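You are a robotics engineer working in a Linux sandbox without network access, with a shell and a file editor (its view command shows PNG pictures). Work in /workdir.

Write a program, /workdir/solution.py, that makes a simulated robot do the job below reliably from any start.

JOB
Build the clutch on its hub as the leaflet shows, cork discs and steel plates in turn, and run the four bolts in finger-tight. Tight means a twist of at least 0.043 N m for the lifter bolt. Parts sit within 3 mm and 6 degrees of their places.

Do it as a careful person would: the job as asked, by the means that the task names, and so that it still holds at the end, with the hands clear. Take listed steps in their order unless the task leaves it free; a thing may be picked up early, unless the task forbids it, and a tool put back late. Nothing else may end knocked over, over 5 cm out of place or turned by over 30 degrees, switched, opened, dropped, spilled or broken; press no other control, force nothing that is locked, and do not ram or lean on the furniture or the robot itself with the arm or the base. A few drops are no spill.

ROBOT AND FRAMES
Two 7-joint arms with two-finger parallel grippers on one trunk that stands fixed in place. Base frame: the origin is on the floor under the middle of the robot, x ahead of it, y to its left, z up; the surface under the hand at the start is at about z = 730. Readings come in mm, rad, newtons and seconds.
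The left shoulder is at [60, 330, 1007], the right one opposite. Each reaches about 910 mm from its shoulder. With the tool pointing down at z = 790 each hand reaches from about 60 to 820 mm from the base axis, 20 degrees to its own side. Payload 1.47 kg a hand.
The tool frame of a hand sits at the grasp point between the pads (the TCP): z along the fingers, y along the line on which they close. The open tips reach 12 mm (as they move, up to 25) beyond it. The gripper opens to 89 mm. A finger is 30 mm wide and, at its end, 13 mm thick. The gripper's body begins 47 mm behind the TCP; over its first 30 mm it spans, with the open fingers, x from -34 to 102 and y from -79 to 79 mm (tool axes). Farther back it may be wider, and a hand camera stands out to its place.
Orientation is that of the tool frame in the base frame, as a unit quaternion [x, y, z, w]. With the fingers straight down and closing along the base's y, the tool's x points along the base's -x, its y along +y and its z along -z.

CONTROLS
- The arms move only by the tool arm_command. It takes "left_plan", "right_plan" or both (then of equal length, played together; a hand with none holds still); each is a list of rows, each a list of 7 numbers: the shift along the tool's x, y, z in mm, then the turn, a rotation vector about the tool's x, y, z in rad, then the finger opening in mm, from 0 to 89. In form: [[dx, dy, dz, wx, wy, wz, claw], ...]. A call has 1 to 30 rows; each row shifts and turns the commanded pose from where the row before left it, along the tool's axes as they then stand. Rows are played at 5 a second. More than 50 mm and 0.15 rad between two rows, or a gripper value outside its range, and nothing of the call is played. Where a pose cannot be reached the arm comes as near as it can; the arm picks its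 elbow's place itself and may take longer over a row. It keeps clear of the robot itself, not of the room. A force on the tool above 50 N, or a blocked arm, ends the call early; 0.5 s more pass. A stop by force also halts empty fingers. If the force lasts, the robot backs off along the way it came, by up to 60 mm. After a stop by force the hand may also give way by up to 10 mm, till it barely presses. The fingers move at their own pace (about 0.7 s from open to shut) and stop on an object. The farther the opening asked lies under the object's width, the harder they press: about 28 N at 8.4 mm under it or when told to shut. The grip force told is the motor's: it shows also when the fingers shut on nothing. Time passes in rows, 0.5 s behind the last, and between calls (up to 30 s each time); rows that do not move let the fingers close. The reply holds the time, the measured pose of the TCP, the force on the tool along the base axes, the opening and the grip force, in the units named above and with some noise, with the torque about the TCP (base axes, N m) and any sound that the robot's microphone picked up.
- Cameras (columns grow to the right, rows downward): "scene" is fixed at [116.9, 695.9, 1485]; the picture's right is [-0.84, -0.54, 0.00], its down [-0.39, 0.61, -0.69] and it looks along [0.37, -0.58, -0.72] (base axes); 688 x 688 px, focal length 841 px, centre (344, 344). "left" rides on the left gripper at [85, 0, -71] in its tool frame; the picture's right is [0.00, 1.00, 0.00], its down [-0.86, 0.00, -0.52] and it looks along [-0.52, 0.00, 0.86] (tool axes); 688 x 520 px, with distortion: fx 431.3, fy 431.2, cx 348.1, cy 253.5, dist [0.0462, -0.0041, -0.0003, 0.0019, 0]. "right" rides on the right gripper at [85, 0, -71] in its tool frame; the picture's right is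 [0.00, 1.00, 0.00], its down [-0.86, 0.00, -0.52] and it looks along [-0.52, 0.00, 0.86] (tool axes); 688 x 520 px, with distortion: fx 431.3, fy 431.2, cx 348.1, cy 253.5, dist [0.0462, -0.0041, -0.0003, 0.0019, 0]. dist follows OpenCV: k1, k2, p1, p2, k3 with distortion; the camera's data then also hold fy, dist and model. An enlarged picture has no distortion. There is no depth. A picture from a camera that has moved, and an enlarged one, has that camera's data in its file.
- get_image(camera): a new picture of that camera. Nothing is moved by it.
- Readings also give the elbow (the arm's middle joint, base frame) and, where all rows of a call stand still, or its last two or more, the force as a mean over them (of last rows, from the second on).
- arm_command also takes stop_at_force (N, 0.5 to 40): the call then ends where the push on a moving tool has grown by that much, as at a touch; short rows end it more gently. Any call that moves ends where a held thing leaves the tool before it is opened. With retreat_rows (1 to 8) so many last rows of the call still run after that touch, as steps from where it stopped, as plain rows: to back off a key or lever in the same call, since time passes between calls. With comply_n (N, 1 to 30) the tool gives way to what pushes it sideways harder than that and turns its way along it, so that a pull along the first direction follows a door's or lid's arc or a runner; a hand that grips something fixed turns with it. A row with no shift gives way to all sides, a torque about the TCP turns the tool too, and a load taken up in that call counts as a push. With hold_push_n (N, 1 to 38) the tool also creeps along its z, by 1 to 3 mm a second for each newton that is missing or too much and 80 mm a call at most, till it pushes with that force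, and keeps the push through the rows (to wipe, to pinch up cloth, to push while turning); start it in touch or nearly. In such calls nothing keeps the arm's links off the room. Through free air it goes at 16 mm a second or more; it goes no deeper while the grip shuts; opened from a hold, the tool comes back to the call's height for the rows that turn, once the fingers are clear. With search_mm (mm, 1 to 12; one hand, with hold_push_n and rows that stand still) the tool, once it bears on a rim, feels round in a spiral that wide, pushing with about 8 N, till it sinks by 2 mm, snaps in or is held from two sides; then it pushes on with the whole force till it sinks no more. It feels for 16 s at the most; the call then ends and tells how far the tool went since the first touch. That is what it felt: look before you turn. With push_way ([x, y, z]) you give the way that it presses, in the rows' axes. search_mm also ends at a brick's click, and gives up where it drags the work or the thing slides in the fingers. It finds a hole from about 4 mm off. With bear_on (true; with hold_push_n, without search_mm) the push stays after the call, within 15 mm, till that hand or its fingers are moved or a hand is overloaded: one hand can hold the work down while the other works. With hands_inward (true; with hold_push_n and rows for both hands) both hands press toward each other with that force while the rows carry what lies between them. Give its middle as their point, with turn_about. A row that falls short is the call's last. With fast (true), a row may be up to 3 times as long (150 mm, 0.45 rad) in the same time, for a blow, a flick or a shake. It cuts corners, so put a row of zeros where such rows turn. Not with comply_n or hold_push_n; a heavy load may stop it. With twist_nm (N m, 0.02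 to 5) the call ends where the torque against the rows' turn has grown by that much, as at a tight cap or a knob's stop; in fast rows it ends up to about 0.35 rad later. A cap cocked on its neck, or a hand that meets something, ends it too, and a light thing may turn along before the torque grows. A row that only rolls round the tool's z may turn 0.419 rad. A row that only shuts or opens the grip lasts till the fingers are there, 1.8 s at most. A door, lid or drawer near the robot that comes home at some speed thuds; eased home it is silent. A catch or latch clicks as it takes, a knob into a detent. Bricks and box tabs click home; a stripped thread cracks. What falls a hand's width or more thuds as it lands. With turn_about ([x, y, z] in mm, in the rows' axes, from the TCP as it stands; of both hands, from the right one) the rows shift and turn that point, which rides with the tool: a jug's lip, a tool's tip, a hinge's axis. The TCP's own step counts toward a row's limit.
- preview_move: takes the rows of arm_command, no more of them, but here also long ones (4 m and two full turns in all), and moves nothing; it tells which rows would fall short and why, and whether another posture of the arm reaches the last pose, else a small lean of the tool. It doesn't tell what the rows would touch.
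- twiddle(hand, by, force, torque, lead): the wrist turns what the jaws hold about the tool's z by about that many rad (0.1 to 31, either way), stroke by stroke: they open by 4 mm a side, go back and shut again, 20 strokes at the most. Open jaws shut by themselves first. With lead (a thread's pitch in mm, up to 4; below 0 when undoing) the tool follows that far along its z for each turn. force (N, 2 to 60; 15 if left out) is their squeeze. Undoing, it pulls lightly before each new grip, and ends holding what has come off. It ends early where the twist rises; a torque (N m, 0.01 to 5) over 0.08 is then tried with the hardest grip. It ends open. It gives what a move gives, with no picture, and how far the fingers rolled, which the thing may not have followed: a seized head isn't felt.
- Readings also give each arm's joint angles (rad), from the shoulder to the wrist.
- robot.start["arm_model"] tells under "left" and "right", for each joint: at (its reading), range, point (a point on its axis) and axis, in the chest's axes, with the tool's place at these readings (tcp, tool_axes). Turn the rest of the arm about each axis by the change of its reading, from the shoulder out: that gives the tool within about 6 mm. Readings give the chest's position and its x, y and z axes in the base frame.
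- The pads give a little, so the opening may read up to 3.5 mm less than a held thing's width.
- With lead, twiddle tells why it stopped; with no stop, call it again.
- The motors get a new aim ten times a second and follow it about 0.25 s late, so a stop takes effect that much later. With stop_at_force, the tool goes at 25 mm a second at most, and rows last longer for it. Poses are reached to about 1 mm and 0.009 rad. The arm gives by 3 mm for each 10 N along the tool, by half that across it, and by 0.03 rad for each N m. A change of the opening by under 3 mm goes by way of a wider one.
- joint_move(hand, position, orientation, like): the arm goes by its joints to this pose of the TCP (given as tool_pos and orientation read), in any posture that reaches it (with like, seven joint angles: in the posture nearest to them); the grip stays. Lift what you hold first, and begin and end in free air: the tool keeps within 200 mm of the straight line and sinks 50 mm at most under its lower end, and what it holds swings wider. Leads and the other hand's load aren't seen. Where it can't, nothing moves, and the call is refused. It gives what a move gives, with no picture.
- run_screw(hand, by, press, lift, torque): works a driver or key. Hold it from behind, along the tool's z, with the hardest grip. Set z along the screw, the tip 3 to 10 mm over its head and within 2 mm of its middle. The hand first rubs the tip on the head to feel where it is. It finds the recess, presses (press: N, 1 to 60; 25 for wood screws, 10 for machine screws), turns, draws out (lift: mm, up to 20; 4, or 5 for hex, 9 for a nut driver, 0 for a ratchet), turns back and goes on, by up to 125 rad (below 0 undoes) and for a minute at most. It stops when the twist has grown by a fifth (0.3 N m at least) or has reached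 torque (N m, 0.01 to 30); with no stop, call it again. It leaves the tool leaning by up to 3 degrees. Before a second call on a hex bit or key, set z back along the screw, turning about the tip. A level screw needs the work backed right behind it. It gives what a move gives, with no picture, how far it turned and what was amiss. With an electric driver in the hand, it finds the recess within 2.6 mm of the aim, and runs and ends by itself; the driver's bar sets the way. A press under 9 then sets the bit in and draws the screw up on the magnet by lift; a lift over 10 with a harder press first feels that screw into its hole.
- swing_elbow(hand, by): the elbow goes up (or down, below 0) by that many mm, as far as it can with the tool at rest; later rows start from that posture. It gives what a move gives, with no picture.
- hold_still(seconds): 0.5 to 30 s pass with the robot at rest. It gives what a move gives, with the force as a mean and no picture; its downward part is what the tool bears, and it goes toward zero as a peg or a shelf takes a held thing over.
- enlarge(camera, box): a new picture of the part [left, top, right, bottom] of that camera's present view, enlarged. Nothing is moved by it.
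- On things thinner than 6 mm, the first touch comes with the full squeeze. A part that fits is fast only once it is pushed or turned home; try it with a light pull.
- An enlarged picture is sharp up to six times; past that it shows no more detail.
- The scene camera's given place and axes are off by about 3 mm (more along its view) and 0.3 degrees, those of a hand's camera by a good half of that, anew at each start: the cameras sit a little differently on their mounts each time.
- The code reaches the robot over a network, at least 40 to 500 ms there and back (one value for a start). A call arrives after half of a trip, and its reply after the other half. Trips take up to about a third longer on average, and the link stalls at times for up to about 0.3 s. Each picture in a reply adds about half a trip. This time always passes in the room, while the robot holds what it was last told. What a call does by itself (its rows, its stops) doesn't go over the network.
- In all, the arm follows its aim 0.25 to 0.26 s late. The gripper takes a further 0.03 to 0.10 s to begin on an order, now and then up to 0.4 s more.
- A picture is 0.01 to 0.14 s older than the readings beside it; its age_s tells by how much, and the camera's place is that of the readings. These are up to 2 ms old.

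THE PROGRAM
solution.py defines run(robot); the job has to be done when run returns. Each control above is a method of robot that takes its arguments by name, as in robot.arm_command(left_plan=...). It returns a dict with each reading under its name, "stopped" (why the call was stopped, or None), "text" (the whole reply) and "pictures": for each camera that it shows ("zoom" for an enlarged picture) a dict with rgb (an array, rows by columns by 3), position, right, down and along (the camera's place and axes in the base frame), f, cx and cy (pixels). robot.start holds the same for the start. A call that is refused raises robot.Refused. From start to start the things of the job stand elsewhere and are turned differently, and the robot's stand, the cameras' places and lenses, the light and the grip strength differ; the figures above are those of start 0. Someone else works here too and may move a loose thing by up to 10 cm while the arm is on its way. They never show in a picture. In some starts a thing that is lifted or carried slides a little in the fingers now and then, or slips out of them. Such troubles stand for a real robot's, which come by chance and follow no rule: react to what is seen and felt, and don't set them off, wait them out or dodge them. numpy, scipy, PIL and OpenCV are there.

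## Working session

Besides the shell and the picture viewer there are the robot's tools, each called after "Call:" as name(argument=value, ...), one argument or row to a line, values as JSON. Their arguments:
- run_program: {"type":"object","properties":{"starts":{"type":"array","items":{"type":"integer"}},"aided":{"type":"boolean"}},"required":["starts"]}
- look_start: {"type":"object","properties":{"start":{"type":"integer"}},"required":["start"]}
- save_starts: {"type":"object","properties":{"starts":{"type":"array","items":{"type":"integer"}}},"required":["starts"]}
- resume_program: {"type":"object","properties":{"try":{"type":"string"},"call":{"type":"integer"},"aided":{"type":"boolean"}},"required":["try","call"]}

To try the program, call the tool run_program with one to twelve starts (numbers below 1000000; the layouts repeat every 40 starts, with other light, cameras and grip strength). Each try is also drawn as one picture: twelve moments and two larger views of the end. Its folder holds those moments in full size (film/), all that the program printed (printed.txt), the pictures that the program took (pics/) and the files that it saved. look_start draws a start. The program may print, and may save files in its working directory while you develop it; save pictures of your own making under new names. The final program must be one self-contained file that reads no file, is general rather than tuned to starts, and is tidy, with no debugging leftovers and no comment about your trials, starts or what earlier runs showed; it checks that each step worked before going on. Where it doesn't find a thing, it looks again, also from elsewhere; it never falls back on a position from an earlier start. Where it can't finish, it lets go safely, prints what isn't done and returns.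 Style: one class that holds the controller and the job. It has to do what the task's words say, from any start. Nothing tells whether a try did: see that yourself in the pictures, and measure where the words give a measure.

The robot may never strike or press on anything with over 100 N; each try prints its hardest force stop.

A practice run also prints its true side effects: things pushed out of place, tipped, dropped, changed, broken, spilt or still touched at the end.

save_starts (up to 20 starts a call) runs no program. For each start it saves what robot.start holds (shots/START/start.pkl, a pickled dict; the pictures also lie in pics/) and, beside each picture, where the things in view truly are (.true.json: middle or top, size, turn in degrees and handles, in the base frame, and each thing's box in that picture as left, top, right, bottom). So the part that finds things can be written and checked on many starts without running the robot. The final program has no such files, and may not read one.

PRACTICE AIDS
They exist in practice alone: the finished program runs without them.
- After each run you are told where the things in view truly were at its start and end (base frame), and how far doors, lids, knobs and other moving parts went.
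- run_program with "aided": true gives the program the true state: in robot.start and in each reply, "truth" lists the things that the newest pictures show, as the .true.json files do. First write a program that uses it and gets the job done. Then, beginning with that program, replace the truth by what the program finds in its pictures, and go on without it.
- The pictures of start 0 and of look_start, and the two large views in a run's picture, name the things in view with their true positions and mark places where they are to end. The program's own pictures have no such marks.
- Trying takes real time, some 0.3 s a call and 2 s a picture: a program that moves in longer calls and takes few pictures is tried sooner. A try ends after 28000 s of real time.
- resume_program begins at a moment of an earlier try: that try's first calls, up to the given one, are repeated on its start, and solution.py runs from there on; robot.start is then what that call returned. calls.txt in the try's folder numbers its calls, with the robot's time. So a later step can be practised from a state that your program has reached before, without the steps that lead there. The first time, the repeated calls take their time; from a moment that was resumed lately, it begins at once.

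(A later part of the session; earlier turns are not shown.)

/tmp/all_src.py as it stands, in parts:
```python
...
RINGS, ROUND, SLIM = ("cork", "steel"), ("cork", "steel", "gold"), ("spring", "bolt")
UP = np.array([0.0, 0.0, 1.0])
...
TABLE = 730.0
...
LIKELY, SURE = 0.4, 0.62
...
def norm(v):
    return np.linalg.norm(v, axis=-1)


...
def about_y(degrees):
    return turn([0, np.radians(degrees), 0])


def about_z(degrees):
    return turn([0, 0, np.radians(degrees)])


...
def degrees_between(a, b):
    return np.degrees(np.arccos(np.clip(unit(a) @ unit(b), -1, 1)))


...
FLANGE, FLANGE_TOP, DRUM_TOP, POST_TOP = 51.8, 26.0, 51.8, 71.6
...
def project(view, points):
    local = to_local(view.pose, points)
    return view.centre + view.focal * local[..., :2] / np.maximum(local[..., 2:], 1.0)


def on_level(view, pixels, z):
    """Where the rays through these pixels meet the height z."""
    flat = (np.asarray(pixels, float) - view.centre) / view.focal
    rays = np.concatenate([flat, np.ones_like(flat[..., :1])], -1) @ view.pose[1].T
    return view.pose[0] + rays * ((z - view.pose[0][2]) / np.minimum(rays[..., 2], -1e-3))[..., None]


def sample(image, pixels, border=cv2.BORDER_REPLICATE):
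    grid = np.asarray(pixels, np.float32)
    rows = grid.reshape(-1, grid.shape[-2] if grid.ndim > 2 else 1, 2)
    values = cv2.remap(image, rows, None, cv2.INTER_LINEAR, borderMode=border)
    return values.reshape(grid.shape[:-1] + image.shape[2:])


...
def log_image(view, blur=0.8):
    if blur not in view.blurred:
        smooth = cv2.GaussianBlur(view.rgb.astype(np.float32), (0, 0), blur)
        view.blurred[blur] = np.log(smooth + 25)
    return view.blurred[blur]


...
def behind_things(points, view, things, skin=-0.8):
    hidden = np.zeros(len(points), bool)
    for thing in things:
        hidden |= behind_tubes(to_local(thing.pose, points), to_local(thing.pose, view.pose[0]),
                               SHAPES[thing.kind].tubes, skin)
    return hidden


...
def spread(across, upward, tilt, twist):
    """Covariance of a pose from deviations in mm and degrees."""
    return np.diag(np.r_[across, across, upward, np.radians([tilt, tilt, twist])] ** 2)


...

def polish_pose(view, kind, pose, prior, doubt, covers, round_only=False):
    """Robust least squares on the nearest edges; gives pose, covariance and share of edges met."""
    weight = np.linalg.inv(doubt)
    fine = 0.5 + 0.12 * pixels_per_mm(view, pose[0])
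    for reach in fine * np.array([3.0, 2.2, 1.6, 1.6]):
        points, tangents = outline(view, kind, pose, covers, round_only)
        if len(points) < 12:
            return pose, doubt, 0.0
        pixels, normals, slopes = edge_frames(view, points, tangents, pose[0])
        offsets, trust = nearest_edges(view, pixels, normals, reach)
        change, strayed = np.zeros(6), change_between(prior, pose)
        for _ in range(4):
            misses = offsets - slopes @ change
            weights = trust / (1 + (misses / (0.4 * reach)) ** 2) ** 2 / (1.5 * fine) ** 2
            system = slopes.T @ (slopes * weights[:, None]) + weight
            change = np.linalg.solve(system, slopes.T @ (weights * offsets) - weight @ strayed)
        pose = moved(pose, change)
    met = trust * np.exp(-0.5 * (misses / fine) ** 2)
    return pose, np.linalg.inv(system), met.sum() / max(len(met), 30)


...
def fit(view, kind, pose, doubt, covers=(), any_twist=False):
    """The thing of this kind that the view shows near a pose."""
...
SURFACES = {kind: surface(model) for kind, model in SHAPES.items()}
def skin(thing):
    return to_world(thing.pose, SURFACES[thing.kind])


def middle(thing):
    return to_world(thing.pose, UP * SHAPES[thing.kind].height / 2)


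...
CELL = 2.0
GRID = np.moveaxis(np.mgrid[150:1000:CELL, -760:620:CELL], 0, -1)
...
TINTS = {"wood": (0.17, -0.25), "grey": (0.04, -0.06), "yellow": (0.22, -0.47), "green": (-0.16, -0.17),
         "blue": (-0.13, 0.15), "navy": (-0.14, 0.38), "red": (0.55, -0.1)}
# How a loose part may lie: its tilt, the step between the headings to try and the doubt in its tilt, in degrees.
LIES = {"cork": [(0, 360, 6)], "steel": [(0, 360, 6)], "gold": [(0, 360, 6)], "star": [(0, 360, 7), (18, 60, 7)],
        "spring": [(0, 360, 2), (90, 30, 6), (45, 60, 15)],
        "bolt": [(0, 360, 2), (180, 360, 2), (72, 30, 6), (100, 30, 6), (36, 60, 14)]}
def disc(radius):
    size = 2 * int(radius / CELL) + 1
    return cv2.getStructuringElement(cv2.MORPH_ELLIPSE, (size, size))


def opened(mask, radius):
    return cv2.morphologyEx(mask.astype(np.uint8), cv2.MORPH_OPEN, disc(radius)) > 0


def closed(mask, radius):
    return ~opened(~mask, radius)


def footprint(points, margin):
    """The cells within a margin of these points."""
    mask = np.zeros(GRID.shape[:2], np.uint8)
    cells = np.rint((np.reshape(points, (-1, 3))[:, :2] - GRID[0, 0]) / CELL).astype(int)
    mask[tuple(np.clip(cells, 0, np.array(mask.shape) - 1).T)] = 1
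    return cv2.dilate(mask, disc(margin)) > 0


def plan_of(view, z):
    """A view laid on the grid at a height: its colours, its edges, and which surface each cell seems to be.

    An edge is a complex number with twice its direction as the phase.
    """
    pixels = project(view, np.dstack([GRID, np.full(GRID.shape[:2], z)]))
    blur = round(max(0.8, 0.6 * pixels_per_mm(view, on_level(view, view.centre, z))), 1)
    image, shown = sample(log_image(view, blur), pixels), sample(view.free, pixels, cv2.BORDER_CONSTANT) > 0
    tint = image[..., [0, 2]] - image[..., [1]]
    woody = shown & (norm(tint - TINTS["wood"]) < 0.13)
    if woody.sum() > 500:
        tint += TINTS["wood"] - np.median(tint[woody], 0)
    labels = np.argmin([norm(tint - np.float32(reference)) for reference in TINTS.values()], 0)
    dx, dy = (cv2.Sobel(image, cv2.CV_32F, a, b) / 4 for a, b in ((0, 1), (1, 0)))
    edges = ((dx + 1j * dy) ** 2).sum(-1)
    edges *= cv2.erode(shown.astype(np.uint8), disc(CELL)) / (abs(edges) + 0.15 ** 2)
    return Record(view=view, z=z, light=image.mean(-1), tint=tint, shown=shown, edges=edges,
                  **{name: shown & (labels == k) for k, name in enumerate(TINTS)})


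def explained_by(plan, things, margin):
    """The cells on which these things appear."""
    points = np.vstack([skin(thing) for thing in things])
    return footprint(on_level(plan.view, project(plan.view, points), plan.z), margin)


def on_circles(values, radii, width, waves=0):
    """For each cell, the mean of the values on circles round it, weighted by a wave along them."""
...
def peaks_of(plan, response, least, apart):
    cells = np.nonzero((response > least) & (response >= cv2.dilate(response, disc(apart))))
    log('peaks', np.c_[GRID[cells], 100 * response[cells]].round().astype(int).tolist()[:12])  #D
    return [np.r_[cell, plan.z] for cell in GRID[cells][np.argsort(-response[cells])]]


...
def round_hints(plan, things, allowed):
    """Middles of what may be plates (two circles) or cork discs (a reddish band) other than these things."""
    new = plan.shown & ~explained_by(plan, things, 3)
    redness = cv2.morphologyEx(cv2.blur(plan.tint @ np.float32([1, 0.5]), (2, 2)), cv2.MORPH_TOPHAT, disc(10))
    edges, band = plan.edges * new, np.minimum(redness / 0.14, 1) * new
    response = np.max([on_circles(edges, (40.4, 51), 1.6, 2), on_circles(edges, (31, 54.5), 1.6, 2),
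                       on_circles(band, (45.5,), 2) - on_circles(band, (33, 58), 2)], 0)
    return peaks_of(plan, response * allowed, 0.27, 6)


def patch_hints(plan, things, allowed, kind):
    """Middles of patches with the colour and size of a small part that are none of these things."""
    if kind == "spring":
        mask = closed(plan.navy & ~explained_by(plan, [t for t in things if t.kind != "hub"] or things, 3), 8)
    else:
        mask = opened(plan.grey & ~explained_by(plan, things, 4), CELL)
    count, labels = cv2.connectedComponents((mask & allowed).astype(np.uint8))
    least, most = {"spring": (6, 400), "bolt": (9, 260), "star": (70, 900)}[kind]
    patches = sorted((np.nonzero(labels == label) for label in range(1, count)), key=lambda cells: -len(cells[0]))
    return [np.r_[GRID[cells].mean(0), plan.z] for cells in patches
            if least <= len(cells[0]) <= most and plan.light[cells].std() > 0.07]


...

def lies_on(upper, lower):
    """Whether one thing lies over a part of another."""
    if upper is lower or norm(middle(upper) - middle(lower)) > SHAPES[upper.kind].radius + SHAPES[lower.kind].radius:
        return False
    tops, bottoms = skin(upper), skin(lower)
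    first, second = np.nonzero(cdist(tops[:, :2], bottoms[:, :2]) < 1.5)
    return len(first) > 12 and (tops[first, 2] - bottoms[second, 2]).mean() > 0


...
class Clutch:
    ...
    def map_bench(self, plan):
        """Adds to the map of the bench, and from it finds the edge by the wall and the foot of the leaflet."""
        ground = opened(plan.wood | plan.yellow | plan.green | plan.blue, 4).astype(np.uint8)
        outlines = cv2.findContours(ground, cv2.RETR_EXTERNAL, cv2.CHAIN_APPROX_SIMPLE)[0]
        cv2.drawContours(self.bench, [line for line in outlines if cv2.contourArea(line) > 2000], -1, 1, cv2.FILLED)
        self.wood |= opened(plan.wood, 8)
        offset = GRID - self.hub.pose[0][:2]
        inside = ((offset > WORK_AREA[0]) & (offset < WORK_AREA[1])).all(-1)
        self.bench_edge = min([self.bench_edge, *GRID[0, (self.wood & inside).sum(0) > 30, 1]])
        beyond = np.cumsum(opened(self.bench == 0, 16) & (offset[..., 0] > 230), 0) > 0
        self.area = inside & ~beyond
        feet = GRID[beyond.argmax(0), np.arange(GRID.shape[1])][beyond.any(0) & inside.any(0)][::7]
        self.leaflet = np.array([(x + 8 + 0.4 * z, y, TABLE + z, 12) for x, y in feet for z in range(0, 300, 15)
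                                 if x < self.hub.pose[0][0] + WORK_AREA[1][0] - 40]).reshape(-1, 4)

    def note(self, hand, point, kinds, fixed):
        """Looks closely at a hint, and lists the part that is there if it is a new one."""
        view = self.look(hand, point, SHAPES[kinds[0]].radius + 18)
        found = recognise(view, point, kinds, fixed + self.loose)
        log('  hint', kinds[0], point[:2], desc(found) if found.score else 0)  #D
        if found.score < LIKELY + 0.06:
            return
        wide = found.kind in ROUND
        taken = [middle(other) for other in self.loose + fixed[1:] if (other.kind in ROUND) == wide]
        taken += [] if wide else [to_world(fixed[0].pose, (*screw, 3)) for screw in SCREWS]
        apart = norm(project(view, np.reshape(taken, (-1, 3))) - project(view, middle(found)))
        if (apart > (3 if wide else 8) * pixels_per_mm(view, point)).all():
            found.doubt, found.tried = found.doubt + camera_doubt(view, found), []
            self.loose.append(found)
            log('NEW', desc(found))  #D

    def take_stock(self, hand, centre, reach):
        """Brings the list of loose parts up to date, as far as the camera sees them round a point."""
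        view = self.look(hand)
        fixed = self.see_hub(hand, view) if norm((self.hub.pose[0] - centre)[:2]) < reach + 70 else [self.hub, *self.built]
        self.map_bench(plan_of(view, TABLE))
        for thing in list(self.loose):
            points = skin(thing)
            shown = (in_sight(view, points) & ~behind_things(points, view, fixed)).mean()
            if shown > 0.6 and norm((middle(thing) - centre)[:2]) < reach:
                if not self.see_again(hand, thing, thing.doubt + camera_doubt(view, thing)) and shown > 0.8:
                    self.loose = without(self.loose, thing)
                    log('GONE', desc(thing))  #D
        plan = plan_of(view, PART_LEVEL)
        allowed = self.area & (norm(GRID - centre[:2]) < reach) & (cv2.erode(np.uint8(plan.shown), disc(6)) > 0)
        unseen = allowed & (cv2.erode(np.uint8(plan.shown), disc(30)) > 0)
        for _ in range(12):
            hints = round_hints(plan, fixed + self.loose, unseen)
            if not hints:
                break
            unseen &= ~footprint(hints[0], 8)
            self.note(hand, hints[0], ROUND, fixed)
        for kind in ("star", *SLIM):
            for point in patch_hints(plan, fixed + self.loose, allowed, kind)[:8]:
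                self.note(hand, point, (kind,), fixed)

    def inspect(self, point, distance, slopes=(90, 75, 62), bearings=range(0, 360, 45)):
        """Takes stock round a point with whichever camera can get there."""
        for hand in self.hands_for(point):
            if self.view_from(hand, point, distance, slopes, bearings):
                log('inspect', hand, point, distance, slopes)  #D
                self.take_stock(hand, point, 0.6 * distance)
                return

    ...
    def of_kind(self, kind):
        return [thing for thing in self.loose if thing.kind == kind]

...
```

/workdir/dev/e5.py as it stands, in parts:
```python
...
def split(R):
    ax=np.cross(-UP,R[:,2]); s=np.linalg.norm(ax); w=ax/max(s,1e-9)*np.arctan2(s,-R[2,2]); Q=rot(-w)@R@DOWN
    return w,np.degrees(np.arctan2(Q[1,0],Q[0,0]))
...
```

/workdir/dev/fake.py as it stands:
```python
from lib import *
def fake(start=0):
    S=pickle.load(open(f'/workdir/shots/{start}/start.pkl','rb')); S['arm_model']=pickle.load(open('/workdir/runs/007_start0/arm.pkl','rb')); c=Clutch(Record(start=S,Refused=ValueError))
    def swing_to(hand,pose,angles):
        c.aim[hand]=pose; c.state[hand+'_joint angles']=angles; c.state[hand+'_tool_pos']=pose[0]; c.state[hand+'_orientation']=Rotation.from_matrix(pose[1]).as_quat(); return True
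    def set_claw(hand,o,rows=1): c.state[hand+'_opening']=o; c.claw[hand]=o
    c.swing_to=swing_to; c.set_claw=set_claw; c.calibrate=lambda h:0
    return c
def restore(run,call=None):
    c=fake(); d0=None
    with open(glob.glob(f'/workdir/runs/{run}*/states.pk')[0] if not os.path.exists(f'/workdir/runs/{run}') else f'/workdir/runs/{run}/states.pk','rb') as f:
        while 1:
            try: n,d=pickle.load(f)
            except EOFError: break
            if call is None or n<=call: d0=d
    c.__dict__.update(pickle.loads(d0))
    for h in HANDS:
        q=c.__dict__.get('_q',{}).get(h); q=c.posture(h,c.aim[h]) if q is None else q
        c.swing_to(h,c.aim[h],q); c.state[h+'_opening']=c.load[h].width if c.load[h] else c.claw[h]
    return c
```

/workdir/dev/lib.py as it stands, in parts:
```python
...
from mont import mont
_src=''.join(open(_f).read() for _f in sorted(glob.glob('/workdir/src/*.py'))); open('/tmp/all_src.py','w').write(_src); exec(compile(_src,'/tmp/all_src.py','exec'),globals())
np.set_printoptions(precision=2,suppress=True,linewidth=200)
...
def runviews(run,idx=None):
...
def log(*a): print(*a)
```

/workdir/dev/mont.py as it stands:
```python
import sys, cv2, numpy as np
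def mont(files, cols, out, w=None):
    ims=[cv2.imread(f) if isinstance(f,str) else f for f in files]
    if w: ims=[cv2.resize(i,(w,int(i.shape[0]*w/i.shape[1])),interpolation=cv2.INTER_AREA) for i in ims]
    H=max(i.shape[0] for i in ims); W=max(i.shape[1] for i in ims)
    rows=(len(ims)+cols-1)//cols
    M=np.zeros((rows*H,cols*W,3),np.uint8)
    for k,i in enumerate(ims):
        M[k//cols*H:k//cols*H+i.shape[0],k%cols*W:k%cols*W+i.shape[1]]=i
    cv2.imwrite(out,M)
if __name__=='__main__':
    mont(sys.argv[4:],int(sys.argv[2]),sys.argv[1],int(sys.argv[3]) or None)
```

```bash
cd /workdir; cat > dev/ed.py <<'E'
def sub(p,a,b,n=1):
    p=p if '/' in p else [f for f in __import__('glob').glob('/workdir/src/*.py') if f.split('/')[-1].startswith(p)][0]
    s=open(p).read(); assert a in s,(p,a); assert n==0 or s.count(a)==1,('many',a); open(p,'w').write(s.replace(a,b))
def cut(p,a,b,new):
    p=p if '/' in p else [f for f in __import__('glob').glob('/workdir/src/*.py') if f.split('/')[-1].startswith(p)][0]
    s=open(p).read(); i=s.index(a); j=s.index(b,i) if b else len(s); open(p,'w').write(s[:i]+new+s[j:])
E
cd dev; python3 - <<'E'
from ed import *
cut('f','TINTS =','# How a loose','''TINTS = {"wood": (0.2, -0.29), "grey": (0.05, -0.08), "yellow": (0.26, -0.54), "green": (-0.2, -0.22),
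         "blue": (-0.13, 0.13), "navy": (-0.2, 0.42), "red": (0.62, -0.14)}
''')
sub('f','''    tint = image[..., [0, 2]] - image[..., [1]]
    woody = shown & (norm(tint - TINTS["wood"]) < 0.13)''','''    colour = np.log(np.exp(image) - 19)
    tint = colour[..., [0, 2]] - colour[..., [1]]
    woody = shown & (norm(tint - TINTS["wood"]) < 0.15)''')
sub('f','redness / 0.14','redness / 0.16')
cut('f','def patch_hints','def lies_on','''def star_hints(plan, allowed):
    """Middles of dark rings the size of the star plate's bearing with metal round them."""
    darkness = on_circles(plan.light, (13,), 1) - on_circles(plan.light, (8,), 1)
    return peaks_of(plan, darkness * on_circles(plan.grey, (4, 8, 11), 1.5) * allowed, 0.16, 16)


def patch_hints(plan, things, allowed, kind):
    """Middles of patches with the colour and size of a spring or bolt; the things begin with the hub."""
    base = norm(GRID - on_level(plan.view, project(plan.view, things[0].pose[0]), plan.z)[:2]) < FLANGE
    if kind == "spring":
        mask = closed((plan.navy | plan.blue & base) & ~explained_by(plan, things[1:], 3), 8)
    else:
        mask = opened((plan.grey | plan.wood & base) & ~explained_by(plan, things, 4), CELL)
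    count, labels = cv2.connectedComponents((mask & allowed).astype(np.uint8))
    patches = sorted((np.nonzero(labels == label) for label in range(1, count)), key=lambda cells: -len(cells[0]))
    return [np.r_[GRID[cells].mean(0), plan.z] for cells in patches
            if 8 <= len(cells[0]) <= 350 and plan.light[cells].std() > 0.07]


def first_guess(view, kind, axes, point, floor, covers):
    """The pose on a floor at which what shows of a part appears in the direction of a point."""
    points, pixel = SURFACES[kind][::3] @ axes.T, project(view, point)
    lift = floor - points[:, 2].min()
    origin = np.r_[on_level(view, pixel, lift + points[:, 2].mean())[:2] - points[:, :2].mean(0), lift]
    for _ in range(3 if kind in SLIM else 0):
        shown = (points + origin)[~behind_things(points + origin, view, covers[:1])]
        if len(shown):
            origin += 0.8 * (on_level(view, pixel, shown[:, 2].mean()) - shown.mean(0))
    return origin, axes


def recognise(view, point, kinds, floor, covers):
    """The part of one of these kinds that a view shows best in the direction of a point."""
    ray = np.r_[(view.pose[0] - point) / (view.pose[0] - point)[2], 0, 0, 0]
    best = Record(score=0.0)
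    for kind in kinds:
        for tilt, step, doubt in LIES[kind]:
            prior = spread(2.5, 0.7, doubt, 0.4 * step if 20 < tilt < 160 else 3)
            prior += np.outer(ray, ray) * (3 if kind in SLIM else 5) ** 2
            for angle in range(0, 180 if tilt == 90 else 360, step):
                pose = first_guess(view, kind, about_z(angle) @ about_y(tilt), point, floor, covers)
                best = max(best, fit(view, kind, pose, prior, covers, True), key=attrgetter("score"))
            if best.score > SURE:
                return best
    return best


''')
sub('f','points = np.vstack([skin(thing) for thing in things])','points = np.vstack([np.zeros((0, 3))] + [skin(thing) for thing in things])')
sub('c_fit','''    met = trust * np.exp(-0.5 * (misses / fine) ** 2)
    return pose, np.linalg.inv(system), met.sum() / max(len(met), 30)
''','''    met = trust * np.exp(-0.5 * (misses / fine) ** 2)
    return pose, np.linalg.inv(system), share_met(view, pixels + offsets[:, None] * normals, normals, met)
''')
sub('c_fit','def polish_pose','''def share_met(view, pixels, normals, met):
    """The share of edges that the picture shows running the right way, in the direction where it is least."""
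    ways = 1.2 * np.stack([normals, normals[:, ::-1] * [1, -1]], 1)
    across, along = norm(sample(log_image(view, 1.6), pixels[:, None] + ways)
                         - sample(log_image(view, 1.6), pixels[:, None] - ways)).T
    met = met * np.exp(-(np.arctan2(along, across) / 0.6) ** 4)
    shares = np.linalg.solve(normals.T @ normals + 1e-3 * np.eye(2), normals.T @ (normals * met[:, None]))
    return np.linalg.eigvals(shares).real.min() * min(1, len(met) / 30)


def polish_pose''')
sub('o_find','''        found = recognise(view, point, kinds, fixed + self.loose)
''','''        on_wood = self.wood[footprint(point, 18)].mean() > 0.4
        floor = (TABLE if on_wood else TABLE + 7) + (0 if kinds[0] in SLIM else 3)
        found = recognise(view, point, kinds, floor, fixed + (self.loose if kinds == ROUND else []))
''')
cut('o_find','        self.map_bench(plan_of(view, TABLE))','        for thing in list','''        from_above = view.pose[1][2, 2] < -0.75
        if from_above:
            self.map_bench(plan_of(view, TABLE))
''')
cut('o_find','        unseen = allowed','    def inspect','''        unseen = allowed & (cv2.erode(np.uint8(plan.shown), disc(20)) > 0) & from_above
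        for point in star_hints(plan, unseen & ~explained_by(plan, fixed + self.of_kind("star"), 4))[:3]:
            self.note(hand, point, ("star",), fixed)
        for _ in range(12):
            hints = round_hints(plan, fixed + self.loose, unseen)
            if not hints:
                break
            unseen &= ~footprint(hints[0], 8)
            self.note(hand, hints[0], ROUND, fixed)
        for kind in SLIM:
            for point in patch_hints(plan, fixed + self.loose, allowed, kind)[:8]:
                self.note(hand, point, (kind,), fixed)

''')
sub('o_find','        self.area = inside & ~beyond\n','''        on_bench = cv2.erode(np.uint8(closed(self.bench > 0, 34) & ~beyond), disc(6)) > 0
        self.area = inside & (on_bench | (norm(offset) < 100))
''')
E
cat > q.py <<'E'
from fake import *
import lib,re
lib.log=lambda *a:0
ims=[]
for s in (9,13,22,3):
    run=f'054_start{s}'; c=restore(run); V=runviews(run); L=open(f'../runs/{run}/log.txt').read().splitlines()
    c.bench[:]=0; c.wood[:]=0
    for l in L:
        if 'inspect' in l:
            v=V[int(re.match(r'\[\d+/(\d+)',l)[1])+1]
            if v.pose[1][2,2]<-.75:
                c.map_bench(plan_of(v,TABLE)); p=plan_of(v,743); al=c.area&(cv2.erode(np.uint8(p.shown),disc(20))>0)&~explained_by(p,[c.hub],4)
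                lib.log=lambda *a:a[1] and print('  star',s,a[1]); star_hints(p,al); lib.log=lambda *a:0
    im=np.dstack([c.bench*120,c.area*120,c.wood*200]).astype(np.uint8); im[footprint(c.leaflet[c.leaflet[:,2]<735,:3],3)]=255
    for t in c.loose: im[footprint(skin(t),0)]=(0,255,255)
    ims.append(im[::-1,::-1])
    out=[]
    for l in L:
        m=re.match(r'\[\d+/(\d+)\]\s+hint (bolt|spring) \[\s*(\S+)\s+(\S+)\s*\].*sc (\S+)',l)
        if m:
            v=V[int(m[1])]; pt=np.array([float(m[3]),float(m[4]),743]); fl=TABLE if c.wood[footprint(pt,18)].mean()>.4 else TABLE+7
            f=recognise(v,pt,(m[2],),fl,[c.hub]); out.append((f.score,m[1],m[5],int(c.area[footprint(pt,0)][0]),fl,f.kind,middle(f).round(1),round(degrees_between(f.pose[1][:,2],UP))))
    print(s,'rest',np.array([o[0] for o in sorted(out,key=lambda o:-o[0]) if o[0]<=.3]))
    for o in sorted(out,key=lambda o:-o[0]):
        if o[0]>.3: print('  %.2f'%o[0],*o[1:])
mont(ims,2,'../view/a.png',800)
E
time python3 q.py
```

```text
  star 9 [[392, -68, 19], [432, -82, 21], [468, -70, 20], [484, -54, 18]]
  star 9 [[556, -446, 62]]
  star 9 [[388, -252, 19], [402, -306, 17], [412, -246, 51], [414, -220, 18], [434, -182, 35], [464, -204, 17], [474, -262, 18], [476, -180, 29], [486, -204, 25]]
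9 rest [0.27 0.26 0.26 0.25 0.23 0.19 0.19 0.19 0.18 0.14 0.12 0.08 0.07 0.04 0.03 0.03 0.02]
  0.72 82 0.60 1 737.0 spring [447.3  11.8 748.6] 1
  0.67 83 0.72 1 737.0 bolt [375.8 -28.  748.3] 1
  0.61 81 0.74 1 737.0 spring [408.   14.4 749.8] 1
  0.55 14 0.65 1 730.0 bolt [337.    3.6 739.8] 0
  0.55 61 0.66 1 730.0 spring [703.5  28.5 740.9] 1
  0.44 21 0.58 1 730.0 spring [506.5  14.5 737.4] 93
  0.43 63 0.61 1 730.0 bolt [685.5 245.  740.1] 0
  star 13 [[408, -178, 21]]
  star 13 [[624, -248, 18]]
  star 13 [[570, -258, 31], [580, -290, 22], [624, -250, 29], [656, -434, 72]]
  star 13 [[424, -360, 17], [482, -376, 41], [504, -364, 21], [656, -434, 60]]
13 rest [0.3  0.27 0.25 0.24 0.23 0.19 0.17 0.15 0.11 0.1  0.08 0.07 0.04 0.02]
  0.71 15 0.82 1 730.0 spring [ 484.2 -216.2  741.8] 0
  0.69 14 0.78 1 730.0 spring [536.6 -54.4 743.8] 0
  0.55 36 0.65 1 730.0 bolt [618.  -50.8 741.2] 1
  0.52 17 0.66 1 730.0 bolt [319.1 -37.1 740.2] 1
  0.50 18 0.68 1 730.0 bolt [ 562.9 -100.6  741.3] 0
  0.47 22 0.58 1 730.0 bolt [ 490.3 -158.8  739.9] 1
  0.35 80 0.39 1 737.0 bolt [567.7 188.7 745.2] 97
  0.34 79 0.45 1 737.0 bolt [609.7 143.7 743.2] 105
  0.31 34 0.57 1 730.0 spring [675.9 -48.9 737.2] 95
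  0.30 83 0.42 1 730.0 bolt [651.  145.7 736.6] 105
  0.30 19 0.47 1 730.0 bolt [384.  -15.1 737.7] 97
  star 22 [[358, -128, 22], [414, -124, 19], [422, -332, 17], [424, -242, 19]]
  star 22 [[402, -242, 21]]
  star 22 [[420, -330, 24]]
  star 22 [[352, -312, 16], [390, -348, 21], [406, -330, 17], [416, -264, 26], [420, -300, 24], [422, -240, 30], [436, -282, 27]]
  star 22 [[588, 26, 50]]
  star 22 [[590, 24, 51]]
22 rest [0.27 0.2  0.19 0.19 0.18 0.18 0.16 0.15 0.15 0.08 0.06 0.03 0.03 0.02 0.01]
  0.64 14 0.70 1 730.0 spring [ 451.6 -104.8  741.2] 0
  0.58 57 0.66 1 730.0 bolt [327.6   9.4 740.1] 0
  0.58 36 0.69 1 730.0 spring [ 645.6 -406.8  741.3] 0
  0.57 58 0.66 1 730.0 bolt [271.   13.1 739.9] 0
  0.56 15 0.63 1 730.0 spring [ 299.8 -157.7  745.8] 10
  0.56 28 0.59 1 730.0 spring [ 621.1 -223.6  746.2] 14
  0.52 17 0.55 1 730.0 bolt [ 270.6 -110.2  739.9] 1
  0.50 16 0.64 1 730.0 bolt [ 449.2 -170.5  740.1] 0
  star 3 [[360, -130, 22], [540, -256, 55]]
  star 3 [[538, -256, 59]]
  star 3 [[510, -250, 17], [538, -252, 55], [552, -274, 18]]
  star 3 [[370, -286, 22], [384, -306, 43], [402, -292, 19]]
  star 3 [[374, -32, 22]]
3 rest [0.22 0.21 0.18 0.16 0.14 0.11 0.1  0.07 0.07 0.07]
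  0.75 18 0.80 1 730.0 bolt [ 340.3 -176.7  740.1] 180
  0.71 15 0.81 1 730.0 spring [ 465.7 -138.   741.2] 0
  0.65 24 0.80 1 730.0 spring [537.1 -33.1 742.4] 0
  0.58 85 0.73 1 737.0 bolt [ 395.2 -113.6  749.4] 2
  0.56 25 0.65 1 730.0 spring [ 623.7 -204.2  740.7] 3
  0.56 27 0.69 1 730.0 bolt [476.4 -47.3 739.7] 1
  0.52 57 0.59 1 730.0 spring [620.2  93.6 740.9] 3
  0.43 58 0.48 1 730.0 bolt [633.8 201.1 740.2] 0
real	3m18.438s
user	6m26.820s
sys	0m0.818s
```

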